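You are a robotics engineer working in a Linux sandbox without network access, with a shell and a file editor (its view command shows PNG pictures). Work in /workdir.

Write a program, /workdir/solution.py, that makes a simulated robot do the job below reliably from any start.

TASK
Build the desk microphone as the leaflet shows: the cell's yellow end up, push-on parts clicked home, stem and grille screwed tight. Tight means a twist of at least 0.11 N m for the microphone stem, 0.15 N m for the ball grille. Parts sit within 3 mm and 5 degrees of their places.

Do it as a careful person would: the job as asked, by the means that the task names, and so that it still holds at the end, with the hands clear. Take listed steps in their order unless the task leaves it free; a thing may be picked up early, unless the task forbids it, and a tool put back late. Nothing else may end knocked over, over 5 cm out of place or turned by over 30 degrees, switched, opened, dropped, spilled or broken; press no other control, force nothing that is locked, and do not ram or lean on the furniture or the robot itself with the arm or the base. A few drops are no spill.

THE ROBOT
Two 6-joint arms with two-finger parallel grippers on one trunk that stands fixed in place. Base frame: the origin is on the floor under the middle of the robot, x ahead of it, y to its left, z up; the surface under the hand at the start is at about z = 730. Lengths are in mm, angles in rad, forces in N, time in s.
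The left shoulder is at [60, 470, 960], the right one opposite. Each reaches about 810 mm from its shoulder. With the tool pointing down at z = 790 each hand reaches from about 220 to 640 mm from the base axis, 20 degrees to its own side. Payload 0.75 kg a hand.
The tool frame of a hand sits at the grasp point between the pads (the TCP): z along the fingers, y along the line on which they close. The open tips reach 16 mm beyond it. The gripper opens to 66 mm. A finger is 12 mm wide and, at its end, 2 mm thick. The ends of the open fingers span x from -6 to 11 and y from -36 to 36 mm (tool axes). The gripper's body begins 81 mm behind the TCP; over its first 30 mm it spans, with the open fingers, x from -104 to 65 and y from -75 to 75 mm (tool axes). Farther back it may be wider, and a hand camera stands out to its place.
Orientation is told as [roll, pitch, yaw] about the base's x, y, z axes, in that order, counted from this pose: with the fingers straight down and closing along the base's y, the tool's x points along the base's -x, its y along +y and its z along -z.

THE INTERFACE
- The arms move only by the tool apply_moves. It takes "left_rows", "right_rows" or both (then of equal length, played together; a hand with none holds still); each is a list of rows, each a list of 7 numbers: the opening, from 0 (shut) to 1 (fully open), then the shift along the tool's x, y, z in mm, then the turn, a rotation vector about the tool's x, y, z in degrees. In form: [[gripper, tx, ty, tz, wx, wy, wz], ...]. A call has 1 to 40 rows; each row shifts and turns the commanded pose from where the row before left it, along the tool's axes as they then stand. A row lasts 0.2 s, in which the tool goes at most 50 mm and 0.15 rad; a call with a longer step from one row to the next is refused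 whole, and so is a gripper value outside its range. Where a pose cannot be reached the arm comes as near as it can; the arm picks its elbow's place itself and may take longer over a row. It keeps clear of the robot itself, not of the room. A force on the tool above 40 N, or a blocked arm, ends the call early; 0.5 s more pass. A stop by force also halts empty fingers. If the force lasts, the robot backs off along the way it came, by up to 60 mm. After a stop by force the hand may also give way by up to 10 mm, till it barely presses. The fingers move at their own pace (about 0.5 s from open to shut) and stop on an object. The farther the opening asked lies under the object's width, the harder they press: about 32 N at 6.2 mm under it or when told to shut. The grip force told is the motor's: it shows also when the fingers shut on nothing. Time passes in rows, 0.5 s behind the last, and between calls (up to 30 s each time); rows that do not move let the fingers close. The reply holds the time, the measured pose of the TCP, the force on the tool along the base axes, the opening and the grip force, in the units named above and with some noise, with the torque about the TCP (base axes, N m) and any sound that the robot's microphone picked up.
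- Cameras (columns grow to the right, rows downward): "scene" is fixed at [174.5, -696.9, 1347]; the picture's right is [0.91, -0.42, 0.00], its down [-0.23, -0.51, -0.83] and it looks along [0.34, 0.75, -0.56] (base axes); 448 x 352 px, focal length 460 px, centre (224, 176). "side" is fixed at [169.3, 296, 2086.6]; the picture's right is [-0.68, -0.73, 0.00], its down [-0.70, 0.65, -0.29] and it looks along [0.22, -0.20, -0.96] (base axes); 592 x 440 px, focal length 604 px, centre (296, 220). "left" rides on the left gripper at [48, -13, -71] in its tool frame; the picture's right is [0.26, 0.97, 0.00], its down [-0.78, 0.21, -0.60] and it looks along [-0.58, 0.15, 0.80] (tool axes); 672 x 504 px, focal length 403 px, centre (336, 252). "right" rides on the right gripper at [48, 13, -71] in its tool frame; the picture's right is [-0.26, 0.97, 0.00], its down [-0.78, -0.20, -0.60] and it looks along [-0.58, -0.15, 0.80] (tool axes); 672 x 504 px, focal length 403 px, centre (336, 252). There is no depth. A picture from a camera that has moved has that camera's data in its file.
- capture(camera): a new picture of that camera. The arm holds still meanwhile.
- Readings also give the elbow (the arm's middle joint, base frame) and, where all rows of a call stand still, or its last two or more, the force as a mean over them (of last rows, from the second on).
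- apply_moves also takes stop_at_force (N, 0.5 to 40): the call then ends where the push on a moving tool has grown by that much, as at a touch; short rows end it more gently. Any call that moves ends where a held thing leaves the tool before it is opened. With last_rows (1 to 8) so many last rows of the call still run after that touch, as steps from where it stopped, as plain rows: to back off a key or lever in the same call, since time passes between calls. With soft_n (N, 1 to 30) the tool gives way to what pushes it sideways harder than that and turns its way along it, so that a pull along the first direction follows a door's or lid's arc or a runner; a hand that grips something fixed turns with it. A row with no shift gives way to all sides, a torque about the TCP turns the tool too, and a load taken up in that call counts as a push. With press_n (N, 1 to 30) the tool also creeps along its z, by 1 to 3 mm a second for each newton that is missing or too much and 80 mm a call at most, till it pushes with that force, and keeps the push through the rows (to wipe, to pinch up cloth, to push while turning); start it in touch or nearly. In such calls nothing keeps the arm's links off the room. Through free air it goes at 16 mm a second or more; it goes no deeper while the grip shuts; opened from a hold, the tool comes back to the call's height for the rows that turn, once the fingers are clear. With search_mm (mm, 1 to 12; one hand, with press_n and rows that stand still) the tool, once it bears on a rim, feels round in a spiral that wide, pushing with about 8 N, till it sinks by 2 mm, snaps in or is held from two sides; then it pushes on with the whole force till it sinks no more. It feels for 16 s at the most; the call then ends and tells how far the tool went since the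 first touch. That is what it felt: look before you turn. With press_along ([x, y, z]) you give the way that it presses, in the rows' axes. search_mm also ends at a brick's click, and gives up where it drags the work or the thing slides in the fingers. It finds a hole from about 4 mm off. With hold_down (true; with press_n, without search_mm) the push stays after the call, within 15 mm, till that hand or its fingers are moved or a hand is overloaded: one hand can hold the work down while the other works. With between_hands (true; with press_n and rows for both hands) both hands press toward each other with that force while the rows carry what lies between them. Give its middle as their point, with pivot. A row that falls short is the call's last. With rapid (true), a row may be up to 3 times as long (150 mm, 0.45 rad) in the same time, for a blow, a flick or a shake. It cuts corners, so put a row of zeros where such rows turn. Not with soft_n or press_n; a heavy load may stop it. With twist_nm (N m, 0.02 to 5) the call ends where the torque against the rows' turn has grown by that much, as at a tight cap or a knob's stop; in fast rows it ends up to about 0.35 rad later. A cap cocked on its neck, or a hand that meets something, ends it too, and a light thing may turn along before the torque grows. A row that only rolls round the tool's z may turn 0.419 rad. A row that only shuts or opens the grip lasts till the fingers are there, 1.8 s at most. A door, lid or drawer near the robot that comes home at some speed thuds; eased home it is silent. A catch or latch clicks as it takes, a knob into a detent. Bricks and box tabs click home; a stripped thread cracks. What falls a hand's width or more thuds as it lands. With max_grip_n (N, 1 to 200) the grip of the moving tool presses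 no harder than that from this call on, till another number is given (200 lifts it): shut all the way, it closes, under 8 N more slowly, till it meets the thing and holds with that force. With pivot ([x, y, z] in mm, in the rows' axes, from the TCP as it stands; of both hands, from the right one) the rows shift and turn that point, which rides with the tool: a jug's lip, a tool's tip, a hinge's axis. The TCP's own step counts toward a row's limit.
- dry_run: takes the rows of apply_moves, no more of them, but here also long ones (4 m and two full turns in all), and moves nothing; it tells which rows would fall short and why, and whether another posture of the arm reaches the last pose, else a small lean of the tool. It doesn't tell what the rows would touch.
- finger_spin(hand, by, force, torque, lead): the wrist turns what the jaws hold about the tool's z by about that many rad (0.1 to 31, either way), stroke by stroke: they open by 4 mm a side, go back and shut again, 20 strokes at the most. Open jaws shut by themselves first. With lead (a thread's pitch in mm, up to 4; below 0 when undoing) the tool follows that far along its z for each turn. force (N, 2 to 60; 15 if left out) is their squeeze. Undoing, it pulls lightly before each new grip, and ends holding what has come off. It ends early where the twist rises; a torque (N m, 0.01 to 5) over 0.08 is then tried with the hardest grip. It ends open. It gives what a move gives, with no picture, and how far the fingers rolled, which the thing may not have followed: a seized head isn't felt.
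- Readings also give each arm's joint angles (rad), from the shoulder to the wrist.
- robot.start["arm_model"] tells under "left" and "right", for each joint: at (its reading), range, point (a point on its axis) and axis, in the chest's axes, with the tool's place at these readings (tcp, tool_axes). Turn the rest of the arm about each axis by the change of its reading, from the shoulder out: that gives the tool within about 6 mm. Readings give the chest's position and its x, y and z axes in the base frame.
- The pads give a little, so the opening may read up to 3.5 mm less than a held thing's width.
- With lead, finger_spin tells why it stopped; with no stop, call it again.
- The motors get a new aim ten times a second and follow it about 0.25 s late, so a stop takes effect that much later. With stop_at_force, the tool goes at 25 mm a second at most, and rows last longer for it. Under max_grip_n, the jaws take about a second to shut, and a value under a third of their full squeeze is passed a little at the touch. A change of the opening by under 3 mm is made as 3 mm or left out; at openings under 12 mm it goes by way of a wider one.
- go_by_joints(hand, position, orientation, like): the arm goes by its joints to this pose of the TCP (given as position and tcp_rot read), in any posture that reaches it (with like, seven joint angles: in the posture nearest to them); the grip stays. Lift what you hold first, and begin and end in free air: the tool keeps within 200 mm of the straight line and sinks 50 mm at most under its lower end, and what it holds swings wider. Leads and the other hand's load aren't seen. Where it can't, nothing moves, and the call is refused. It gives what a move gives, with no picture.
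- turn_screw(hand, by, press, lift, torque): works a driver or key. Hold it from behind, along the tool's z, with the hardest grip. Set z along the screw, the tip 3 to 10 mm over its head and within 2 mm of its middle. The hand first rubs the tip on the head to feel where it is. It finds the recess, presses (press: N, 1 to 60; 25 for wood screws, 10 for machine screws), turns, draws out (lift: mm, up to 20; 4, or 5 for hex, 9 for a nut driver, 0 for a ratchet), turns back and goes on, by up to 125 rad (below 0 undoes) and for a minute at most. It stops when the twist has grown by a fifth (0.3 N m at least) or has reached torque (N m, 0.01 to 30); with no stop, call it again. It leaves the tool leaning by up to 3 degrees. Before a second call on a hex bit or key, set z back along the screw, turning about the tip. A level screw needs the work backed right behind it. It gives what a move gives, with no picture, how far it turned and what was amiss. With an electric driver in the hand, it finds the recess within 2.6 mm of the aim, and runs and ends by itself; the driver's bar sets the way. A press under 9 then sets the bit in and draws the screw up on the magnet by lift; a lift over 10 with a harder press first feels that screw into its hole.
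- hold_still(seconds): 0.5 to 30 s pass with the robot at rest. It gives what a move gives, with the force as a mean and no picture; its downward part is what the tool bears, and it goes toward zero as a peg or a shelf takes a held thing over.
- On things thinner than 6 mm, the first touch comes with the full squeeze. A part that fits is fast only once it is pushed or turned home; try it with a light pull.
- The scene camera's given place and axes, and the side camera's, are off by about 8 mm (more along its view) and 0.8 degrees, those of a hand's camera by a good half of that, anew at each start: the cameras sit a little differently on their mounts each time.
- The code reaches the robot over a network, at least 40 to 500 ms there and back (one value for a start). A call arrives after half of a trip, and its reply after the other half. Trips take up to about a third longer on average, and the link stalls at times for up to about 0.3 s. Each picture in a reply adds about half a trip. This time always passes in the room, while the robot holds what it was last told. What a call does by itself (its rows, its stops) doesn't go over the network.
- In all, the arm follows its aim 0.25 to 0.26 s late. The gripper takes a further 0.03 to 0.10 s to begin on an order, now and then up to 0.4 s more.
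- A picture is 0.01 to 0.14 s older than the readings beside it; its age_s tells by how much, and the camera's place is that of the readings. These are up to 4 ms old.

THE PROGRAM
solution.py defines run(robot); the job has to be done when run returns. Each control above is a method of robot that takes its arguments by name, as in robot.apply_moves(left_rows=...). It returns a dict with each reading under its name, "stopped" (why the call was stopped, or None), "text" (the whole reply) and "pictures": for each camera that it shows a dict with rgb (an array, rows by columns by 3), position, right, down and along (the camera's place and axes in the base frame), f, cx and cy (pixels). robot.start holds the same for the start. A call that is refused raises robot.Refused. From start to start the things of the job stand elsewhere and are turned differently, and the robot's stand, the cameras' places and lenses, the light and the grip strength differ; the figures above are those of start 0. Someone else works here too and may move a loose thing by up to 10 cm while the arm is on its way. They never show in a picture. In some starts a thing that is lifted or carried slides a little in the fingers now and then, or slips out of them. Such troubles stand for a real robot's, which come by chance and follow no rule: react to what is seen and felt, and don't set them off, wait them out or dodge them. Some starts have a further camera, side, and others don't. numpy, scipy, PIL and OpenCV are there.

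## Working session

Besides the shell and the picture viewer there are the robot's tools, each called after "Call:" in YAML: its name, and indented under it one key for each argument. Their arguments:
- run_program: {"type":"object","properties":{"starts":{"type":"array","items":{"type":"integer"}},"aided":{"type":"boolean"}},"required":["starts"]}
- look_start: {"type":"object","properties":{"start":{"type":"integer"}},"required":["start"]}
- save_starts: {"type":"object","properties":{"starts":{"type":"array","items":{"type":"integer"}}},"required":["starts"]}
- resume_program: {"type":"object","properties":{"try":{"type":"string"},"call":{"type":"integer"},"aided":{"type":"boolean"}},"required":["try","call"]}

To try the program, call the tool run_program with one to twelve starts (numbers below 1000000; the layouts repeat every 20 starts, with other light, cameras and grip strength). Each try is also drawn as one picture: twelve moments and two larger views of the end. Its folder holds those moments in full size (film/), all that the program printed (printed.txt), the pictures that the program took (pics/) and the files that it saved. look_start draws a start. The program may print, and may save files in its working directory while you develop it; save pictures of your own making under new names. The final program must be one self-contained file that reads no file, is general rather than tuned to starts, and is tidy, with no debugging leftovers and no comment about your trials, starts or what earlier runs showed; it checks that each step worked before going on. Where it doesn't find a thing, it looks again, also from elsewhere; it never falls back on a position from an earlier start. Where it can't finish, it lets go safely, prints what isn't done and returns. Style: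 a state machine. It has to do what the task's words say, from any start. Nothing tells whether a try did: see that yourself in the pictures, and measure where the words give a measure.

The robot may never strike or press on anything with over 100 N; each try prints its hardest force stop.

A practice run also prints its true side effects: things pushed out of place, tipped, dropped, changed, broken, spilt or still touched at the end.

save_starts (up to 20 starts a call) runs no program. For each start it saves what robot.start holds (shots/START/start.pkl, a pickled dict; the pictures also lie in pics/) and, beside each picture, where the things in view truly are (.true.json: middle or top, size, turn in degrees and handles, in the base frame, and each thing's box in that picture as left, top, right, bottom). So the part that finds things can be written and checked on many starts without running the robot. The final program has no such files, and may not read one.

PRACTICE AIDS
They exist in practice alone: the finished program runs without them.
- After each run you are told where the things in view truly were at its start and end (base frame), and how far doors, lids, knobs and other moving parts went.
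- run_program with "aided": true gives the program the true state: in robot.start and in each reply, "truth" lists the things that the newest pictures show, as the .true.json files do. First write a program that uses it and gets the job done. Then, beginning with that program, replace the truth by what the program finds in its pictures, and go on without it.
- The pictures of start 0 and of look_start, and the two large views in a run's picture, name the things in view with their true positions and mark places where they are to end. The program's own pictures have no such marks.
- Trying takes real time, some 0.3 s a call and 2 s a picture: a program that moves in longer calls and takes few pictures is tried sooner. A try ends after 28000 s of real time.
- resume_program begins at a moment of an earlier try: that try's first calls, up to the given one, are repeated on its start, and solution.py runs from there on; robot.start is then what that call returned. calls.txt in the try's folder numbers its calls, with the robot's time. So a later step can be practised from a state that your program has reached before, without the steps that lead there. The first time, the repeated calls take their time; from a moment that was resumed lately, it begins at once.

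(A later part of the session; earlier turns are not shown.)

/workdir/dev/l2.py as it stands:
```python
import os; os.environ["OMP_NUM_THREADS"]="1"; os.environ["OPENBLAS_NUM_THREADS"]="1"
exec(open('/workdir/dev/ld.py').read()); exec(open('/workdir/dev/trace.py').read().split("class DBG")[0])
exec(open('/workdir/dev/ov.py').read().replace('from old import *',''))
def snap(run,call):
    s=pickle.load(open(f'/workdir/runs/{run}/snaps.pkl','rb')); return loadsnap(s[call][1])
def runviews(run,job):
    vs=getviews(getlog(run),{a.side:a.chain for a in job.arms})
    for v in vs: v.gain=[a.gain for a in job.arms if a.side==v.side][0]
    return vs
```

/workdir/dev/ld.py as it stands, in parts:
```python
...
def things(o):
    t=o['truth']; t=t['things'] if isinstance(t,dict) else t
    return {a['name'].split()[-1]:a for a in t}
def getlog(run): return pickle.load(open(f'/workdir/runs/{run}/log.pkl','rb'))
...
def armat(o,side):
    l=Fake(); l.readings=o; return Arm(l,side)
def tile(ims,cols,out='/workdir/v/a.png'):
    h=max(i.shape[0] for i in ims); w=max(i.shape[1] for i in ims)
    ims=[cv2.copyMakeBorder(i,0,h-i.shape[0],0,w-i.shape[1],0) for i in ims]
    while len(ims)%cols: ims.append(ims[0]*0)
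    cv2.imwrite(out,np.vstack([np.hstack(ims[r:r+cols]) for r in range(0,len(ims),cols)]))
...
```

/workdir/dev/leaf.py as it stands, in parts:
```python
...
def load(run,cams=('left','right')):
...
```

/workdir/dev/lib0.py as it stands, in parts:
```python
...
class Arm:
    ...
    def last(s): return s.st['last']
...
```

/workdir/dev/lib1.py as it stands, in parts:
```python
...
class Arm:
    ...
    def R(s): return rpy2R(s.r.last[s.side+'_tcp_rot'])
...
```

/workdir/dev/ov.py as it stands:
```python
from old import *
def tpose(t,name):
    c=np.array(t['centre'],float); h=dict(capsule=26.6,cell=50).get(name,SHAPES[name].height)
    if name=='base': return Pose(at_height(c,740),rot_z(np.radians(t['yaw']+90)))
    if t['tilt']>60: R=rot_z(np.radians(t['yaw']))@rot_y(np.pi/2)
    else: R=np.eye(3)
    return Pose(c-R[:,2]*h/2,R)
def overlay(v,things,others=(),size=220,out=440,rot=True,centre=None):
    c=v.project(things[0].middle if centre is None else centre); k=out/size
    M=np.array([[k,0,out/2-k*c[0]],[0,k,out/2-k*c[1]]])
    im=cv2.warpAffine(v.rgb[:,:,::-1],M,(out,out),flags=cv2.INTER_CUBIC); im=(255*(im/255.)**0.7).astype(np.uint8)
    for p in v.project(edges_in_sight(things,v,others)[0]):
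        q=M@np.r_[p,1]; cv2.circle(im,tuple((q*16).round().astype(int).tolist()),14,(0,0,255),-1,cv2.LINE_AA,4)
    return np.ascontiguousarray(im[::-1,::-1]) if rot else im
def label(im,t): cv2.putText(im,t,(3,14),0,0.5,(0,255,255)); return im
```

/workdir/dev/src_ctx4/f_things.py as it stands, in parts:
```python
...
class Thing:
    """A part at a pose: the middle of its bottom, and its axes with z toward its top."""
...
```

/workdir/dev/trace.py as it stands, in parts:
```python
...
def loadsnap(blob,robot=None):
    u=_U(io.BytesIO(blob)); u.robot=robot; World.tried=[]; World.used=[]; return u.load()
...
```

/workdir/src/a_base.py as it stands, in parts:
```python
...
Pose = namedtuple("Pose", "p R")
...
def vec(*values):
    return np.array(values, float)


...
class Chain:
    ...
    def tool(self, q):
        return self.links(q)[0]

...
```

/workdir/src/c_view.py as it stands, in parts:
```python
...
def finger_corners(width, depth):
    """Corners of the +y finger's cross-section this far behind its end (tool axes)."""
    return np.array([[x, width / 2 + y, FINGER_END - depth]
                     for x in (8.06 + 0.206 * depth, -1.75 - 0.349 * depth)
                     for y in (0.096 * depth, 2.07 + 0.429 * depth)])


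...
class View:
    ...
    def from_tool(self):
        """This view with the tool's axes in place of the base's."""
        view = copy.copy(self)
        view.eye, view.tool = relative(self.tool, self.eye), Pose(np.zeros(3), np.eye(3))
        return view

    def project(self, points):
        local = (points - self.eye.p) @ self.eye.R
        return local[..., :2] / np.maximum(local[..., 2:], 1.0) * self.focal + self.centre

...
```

```bash
cd /workdir; awk '$1>=178 && $1<=330' runs/050_start117/dbg.txt | cut -c1-200; cat > /tmp/h1.py <<'E'
exec(open('/workdir/dev/l2.py').read())
run='050_start117'
job=snap(run,259); w=job.world
vs=[v for v in runviews(run,job) if 178<v.i<=259]
ims=[]
for v in vs:
    ims.append(label(overlay(v,w.assembly,size=420,out=400),str(v.i)))
tile(ims[:12],4)
E
python /tmp/h1.py
```

```text
 178 == choose capsule t=254
 178 == drag  t=254
 183   align x1 base [424.7 -98.7 752.2] ax [0. 0. 1.] moved [-0.6  1.  -0.4] e0.53 c0.96 n621 m0.48 true [ 423. -100.  758.] tilt 0 yaw -90.0 
 192   lower r to [446.7 -98.9 768.2] miss [-1.1  0.  -1.9] n7 trim [  3.3   4.9 -11.4   9.8   7.    7.6] F[-3.7 -3.3  1.6] w29.7 
 193   shut r stud at [447.2 -99.2 766.3] F[-5.2 -4.4  2.9] w9.2 grip 32.9 
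 209   align x1 base [293.7  21.6 755.1] ax [0. 0. 1.] moved [-3.  -8.7  2.9] e0.53 c0.98 n604 m0.49 true [293.  25. 758.] tilt 0 yaw -24.0 
 209 == choose  t=291
 209 == fetch cap t=291
 209   plan cap right cost 0.9 lean 0 open 38 q [0.94 0.47 2.   0.01 0.66 0.39] 
 214   search cap [ 283.3 -164.3  747.1] ax [0. 0. 1.] e0.64 c0.95 n155 m0.51 true [ 281. -166.  748.] tilt 0 yaw 60.0 
 224   lower r to [ 283.3 -164.3  748.1] miss [ 0.2 -0.  -0.5] n8 trim [-0.6 -0.8 -1.3 -4.8 -1.5 -1.5] F[-0.8  0.5 -0.5] w38.0 
 225   shut r cap at [ 284.2 -164.   747.3] F[1.5 2.7 0.1] w20.5 grip 33.4 
 226   align(hand) x1 cap [ 4.4  1.9 10.7] ax [-0.011 -0.    -1.   ] moved [ 0.4  1.9 -0.3] e0.29 c0.99 n83 m0.21 true [9.6 1.6 5.8] 
 226   align(hand) x1 cap [6.7 1.6 6.3] ax [ 0.007  0.002 -1.   ] moved [ 2.8  1.6 -4.6] e0.63 c0.98 n83 m0.45 true [9.6 1.6 5.8] 
 227 == carry cap t=311
 227   dest seat [309.7 -11.7 772.7] cost 1.1 slant 0 
 227 == offer cap t=311
 231   align(hand) x1 cap [6.7 1.7 6.3] ax [ 0.001  0.006 -1.   ] moved [0. 0. 0.] e0.59 c0.99 n166 m0.49 true [5.9 2.6 5.6] 
 231   align(hand) x1 cap [6.8 1.7 6.3] ax [-0.005  0.004 -1.   ] moved [ 0.1  0.1 -0.1] e0.59 c0.99 n164 m0.49 true [5.9 2.6 5.6] 
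 231   align x1 base [294.9  25.3 751.4] ax [0. 0. 1.] moved [ 1.1  3.7 -3.7] e0.58 c0.98 n378 m0.52 true [293.  25. 758.] tilt 0 yaw -24.0 
 240   lower r to [310.6  -8.  773.4] miss [1.3 2.5 2.9] n8 trim [ 3.4  2.6 -9.1  3.5 19.1  3. ] F[ 0.1 -0.6  9.6] w20.5 
 257   push r 4N miss [-6.1  3.6  4.3] n17 clicks 0 F[-4.   4.2  9.4] w20.5 
 259 == carry cap t=371
 259   dest seat [310.6  -8.  769. ] cost 1.1 slant 0 
 259 == offer cap t=371
 263   align(hand) x1 cap [7.1 1.9 6.6] ax [ 0.005  0.003 -1.   ] moved [0.3 0.2 0.3] e0.22 c1.00 n168 m0.18 true [7.7 2.1 2.7] 
 263   align(hand) x1 cap [ 5.   1.9 10.6] ax [-0.137  0.002 -0.991] moved [-1.7  0.2  4.3] e0.26 c1.00 n156 m0.22 true [7.7 2.1 2.7] 
 263   !! TROUBLE the cap does not sit in the hand as it should @ watch_held < offer
 263 == recover cap t=374
 266 == carry cap t=378
 266   dest stand [ 376.  -108.   743.6] cost 3.8 slant 0 
 266 == set_down cap t=378
 268   align(hand) x1 cap [6.9 1.9 6.6] ax [ 0.     0.007 -1.   ] moved [0.2 0.2 0.2] e0.22 c0.99 n83 m0.16 true [6.7 2.1 8.5] 
 268   align(hand) x1 cap [6.2 2.1 8. ] ax [-0.016  0.004 -1.   ] moved [-0.6  0.4  1.7] e0.26 c1.00 n82 m0.19 true [6.7 2.1 8.5] 
 274   lower r to [ 376.  -108.   750.8] miss [0.3 0.6 0.3] n6 trim [  3.3  -3.8   8.1   1.4 -10.8   0.1] F[ 0.6 -0.1 -0.3] w20.5 
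 277   push r 4N miss [ 0.5  2.1 13.8] n3 clicks 0 F[-0.2  1.8  7.9] w20.5 
 280 == choose cap t=394
 280 == fetch cap t=394
 280   plan cap right cost 0.8 lean 0 open 38 q [0.86 0.72 1.49 0.   0.92 0.04] 
 285   search cap [ 374.3 -107.5  747.7] ax [-0. -0.  1.] e0.70 c0.96 n171 m0.57 true [ 372. -109.  748.] tilt 0 yaw 65.0 
 296   lower r to [ 374.3 -107.5  748.7] miss [-0.6  0.4  0.1] n9 trim [-0.  -0.1 -3.5  1.5  2.4  0.9] F[-1.2 -1.5 -1.1] w38.0 
 297   shut r cap at [ 374.6 -107.6  749. ] F[-1.8 -2.5  0.1] w20.5 grip 32.8 
 298   align(hand) x1 cap [ 4.4  1.7 11.9] ax [ 0.002  0.004 -1.   ] moved [ 1.3  1.7 -0.1] e0.26 c0.99 n84 m0.19 true [ 5.9  2.3 11.7] 
 298   align(hand) x1 cap [7.  1.7 7.6] ax [-0.01   0.004 -1.   ] moved [ 3.9  1.7 -4.4] e0.57 c0.98 n87 m0.41 true [ 5.9  2.3 11.7] 
 299 == carry cap t=413
 299   dest seat [310.6  -8.  770.4] cost 1.0 slant -1 
 299 == offer cap t=413
 303   align(hand) x1 cap [7.1 1.7 7.6] ax [-0.011  0.002 -1.   ] moved [ 0. -0. -0.] e0.57 c0.99 n174 m0.48 true [6.1 2.4 6. ] 
 303   align(hand) x1 cap [7.1 1.8 7.6] ax [-0.009  0.003 -1.   ] moved [ 0.  0. -0.] e0.57 c0.99 n170 m0.48 true [6.1 2.4 6. ] 
 303   align x1 base [295.   25.  751.3] ax [0. 0. 1.] moved [ 0.2 -0.3 -0.2] e0.60 c0.98 n391 m0.54 true [294.  25. 758.] tilt 0 yaw -24.0 
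 312   lower r to [310.9  -8.3 773.3] miss [1.5 2.6 2.7] n8 trim [ 1.  -0.2 -4.1  7.3 10.8  0.1] F[-3.3 -6.3 13.6] w20.5 
 323   push r 4N miss [-0.9  1.  10.5] n11 clicks 0 F[-1.6 -1.8  9.5] w20.5 
 325   !! TROUBLE the cap does not go onto its place @ offer
 325 == recover cap t=456
 328 == carry cap t=458
 328   dest stand [ 328.  -132.   744.9] cost 4.1 slant -1 
 328 == set_down cap t=458
 330   align(hand) x1 cap [7.1 1.8 7.4] ax [-0.009 -0.    -1.   ] moved [-0.   0.1 -0.2] e0.67 c0.98 n86 m0.49 true [9.7 2.  6.6] 
 330   align(hand) x1 cap [7.2 1.8 7.2] ax [-0.006 -0.001 -1.   ] moved [ 0.1  0.1 -0.4] e0.68 c0.98 n85 m0.50 true [9.7 2.  6.6] 
```

View /workdir/v/a.png

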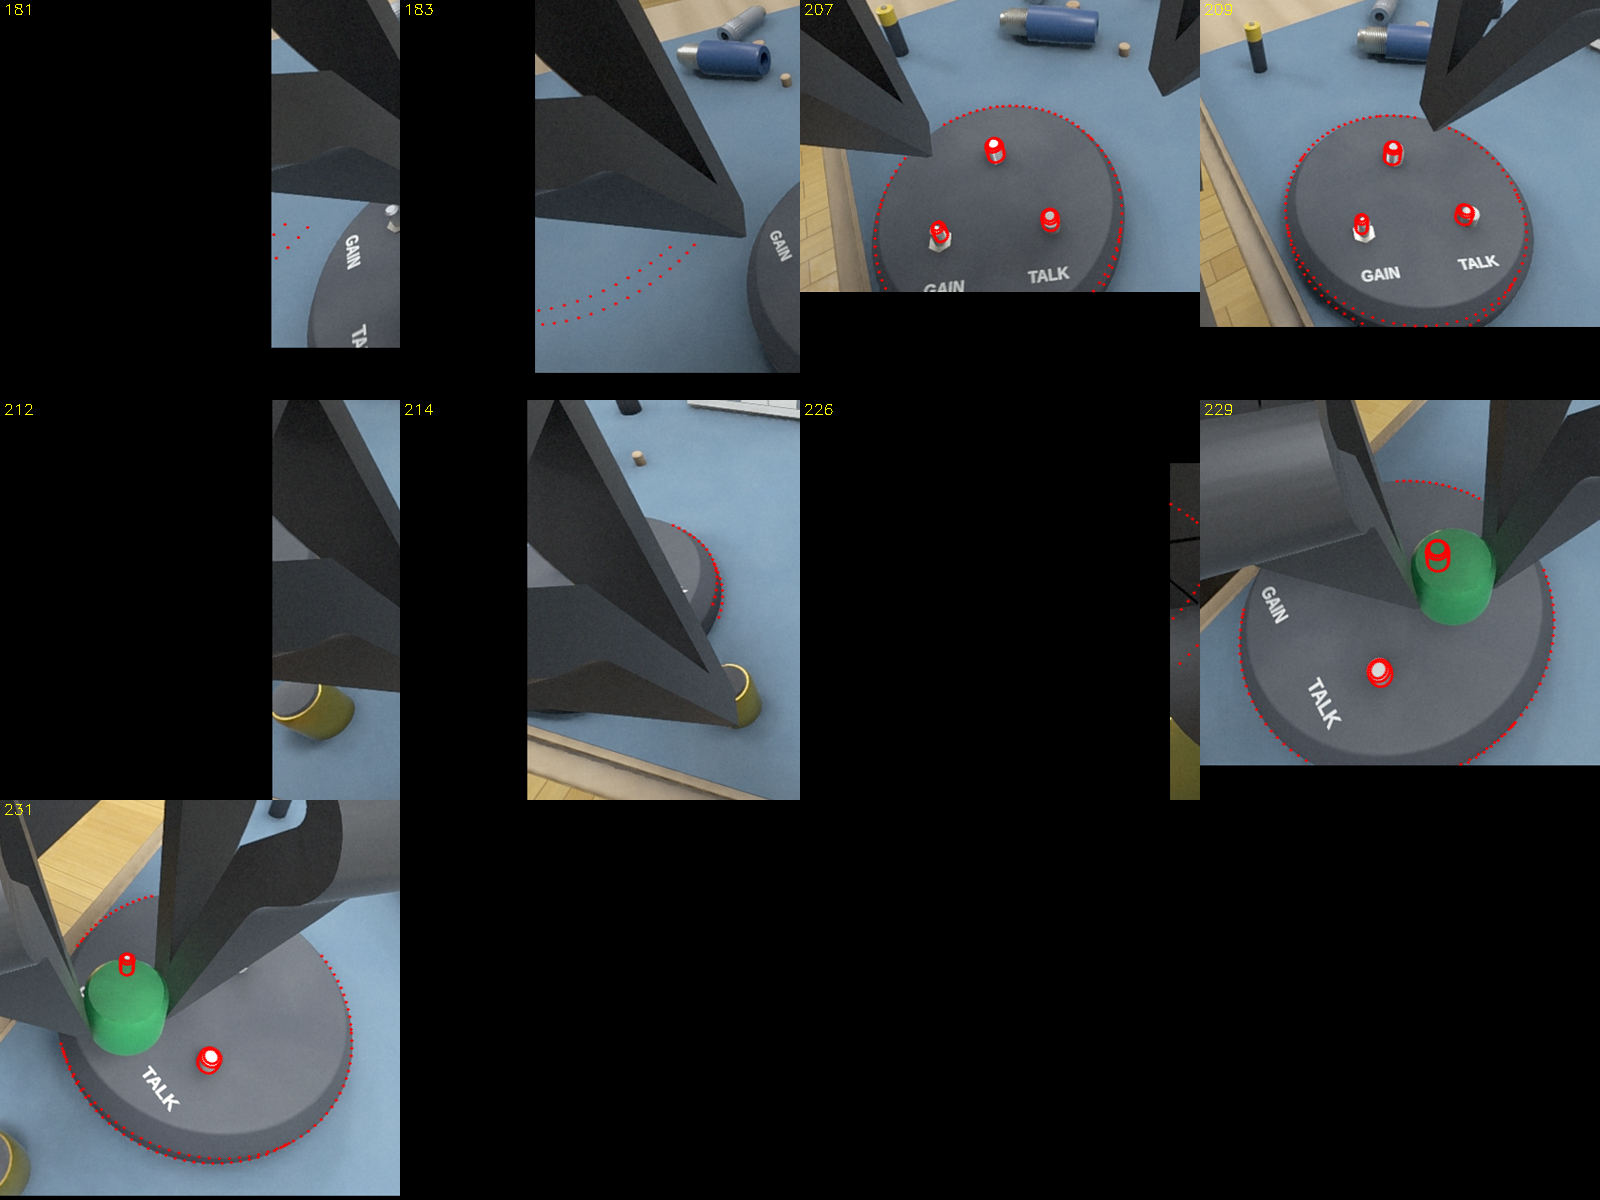

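```bash
cd /workdir; cat > /tmp/h1.py <<'E'
exec(open('/workdir/dev/l2.py').read())
ims=[]
for run,c in (('050_start117',227),('050_start117',299),('050_start119',None)):
    s=pickle.load(open(f'/workdir/runs/{run}/snaps.pkl','rb'))
    if c is None: c=[k for k,v in s.items() if v[0]=='carry' and loadsnap(v[1]).name=='cap'][0]
    job=snap(run,c); a=job.arm
    print(a.side,[ (x.side,x.chain.camera.p,x.chain.offsets,x.chain.shoulder) for x in job.arms])
    v=[v for v in runviews(run,job) if v.i<=c][-1].from_tool(); print(v.focal,v.width)
    firm=Thing('cap',Pose(vec(3.5,0,19.5),np.diag([1,-1,-1.])))
    for t in (firm,a.held):
        im=overlay(v,[t],size=170,out=450,rot=False,centre=firm.middle)
        cc=v.project(firm.middle); k=450/170
        for m in (1,-1):
          for d in (0,10):
            for p in v.project(finger_corners(v.width,d)*(1,m,1)): cv2.circle(im,tuple(((p-cc)*k+225).round().astype(int).tolist()),2,(255,255,0),-1)
        ims.append(label(np.ascontiguousarray(im[::-1,::-1]),f'{run} {t.middle}'))
tile(ims,2)
E
python /tmp/h1.py
```

```text
right [('left', array([ 52.7, -15.4, -70.6]), array([ 0. , -0. , -0. ,  0. , -0. , -0.1]), array([ 58. , 470.4, 960.4])), ('right', array([ 54.9,  16.1, -85.4]), array([ 0.,  0., -0.,  0.,  0.,  0.]), array([  62. , -470.4,  959.6]))]
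402.8 20.5
right [('left', array([ 52.7, -15.4, -70.6]), array([ 0. , -0. , -0. ,  0. , -0. , -0.1]), array([ 58. , 470.4, 960.4])), ('right', array([ 54.9,  16.1, -85.4]), array([ 0.,  0., -0.,  0.,  0.,  0.]), array([  62. , -470.4,  959.6]))]
402.8 20.5
left [('left', array([ 48.3,  -9.1, -61.5]), array([ 0. ,  0. ,  0. , -0.1,  0. ,  0. ]), array([ 58.5, 469.2, 959.4])), ('right', array([ 50.1,  15.1, -72.1]), array([ 0., -0., -0.,  0.,  0.,  0.]), array([  61.5, -469.2,  960.6]))]
402.8 20.4
```

View /workdir/v/a.png

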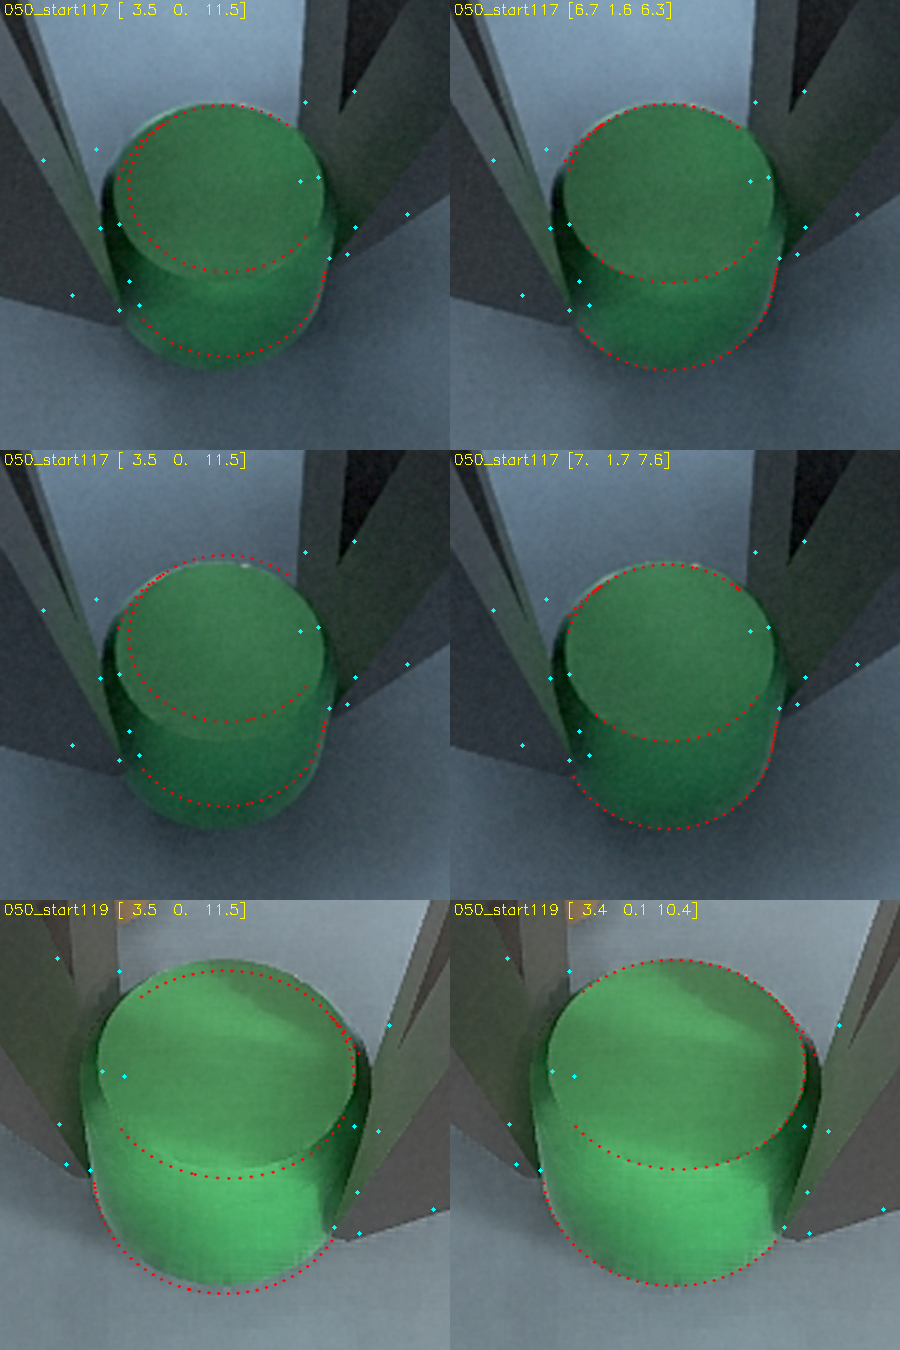

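```bash
cd /workdir; cat > /tmp/h1.py <<'E'
exec(open('/workdir/dev/l2.py').read())
run='050_start117'
job=snap(run,259); log=getlog(run); ch=job.arms[1].chain
for i in list(range(214,260))+list(range(285,324)):
    e=log[i]; o=e['out']
    if 'right_position' in o: last=o
    A=armat(last,'right'); p,R=ch.tool(A.q)
    t=things(o).get('cap') if o.get('truth') else None
    print(i,e['name'][:5],p,R[:,2].round(2),'F',np.array(last['right_ft_force']),last['right_width'],t and (t['centre'],t['tilt']) if e['name']=='capture' else '')
E
python /tmp/h1.py
```

```text
Traceback (most recent call last):
  File "/tmp/h1.py", line 7, in <module>
    A=armat(last,'right'); p,R=ch.tool(A.q)
            ^^^^
NameError: name 'last' is not defined. Did you mean: 'list'?
```

```bash
cd /workdir; ls; ls runs | tail -30; wc -l src/*.py; cat src/*.py | md5sum; cat /tmp/h1.py; cat dev/l2.py
```

```text
dev
pics
runs
shots
solution.py
src
start0
v
043_start74
043_start79
044_start101
044_start102
044_start103
044_start104
044_start105
044_start106
044_start107
045_start105
046_start105
046_start62
046_start66
047_start62
048_start108
048_start109
048_start110
048_start111
048_start112
048_start113
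048_start114
049_start115
049_start116
049_start117
049_start118
049_start119
049_start120
049_start125
050_start117
050_start119
  163 src/a_base.py
  228 src/b_arm.py
  114 src/c_view.py
   83 src/d_calib.py
  111 src/e_shapes.py
  117 src/f_things.py
  185 src/g_search.py
  121 src/h_space.py
  241 src/i_plan.py
  190 src/j_hands.py
  371 src/k_job.py
 1924 total
05023d54cae1190b70da4d76c7bc0ab1  -
exec(open('/workdir/dev/l2.py').read())
run='050_start117'
job=snap(run,259); log=getlog(run); ch=job.arms[1].chain
for i in list(range(214,260))+list(range(285,324)):
    e=log[i]; o=e['out']
    if 'right_position' in o: last=o
    A=armat(last,'right'); p,R=ch.tool(A.q)
    t=things(o).get('cap') if o.get('truth') else None
    print(i,e['name'][:5],p,R[:,2].round(2),'F',np.array(last['right_ft_force']),last['right_width'],t and (t['centre'],t['tilt']) if e['name']=='capture' else '')
import os; os.environ["OMP_NUM_THREADS"]="1"; os.environ["OPENBLAS_NUM_THREADS"]="1"
exec(open('/workdir/dev/ld.py').read()); exec(open('/workdir/dev/trace.py').read().split("class DBG")[0])
exec(open('/workdir/dev/ov.py').read().replace('from old import *',''))
def snap(run,call):
    s=pickle.load(open(f'/workdir/runs/{run}/snaps.pkl','rb')); return loadsnap(s[call][1])
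def runviews(run,job):
    vs=getviews(getlog(run),{a.side:a.chain for a in job.arms})
    for v in vs: v.gain=[a.gain for a in job.arms if a.side==v.side][0]
    return vs
```

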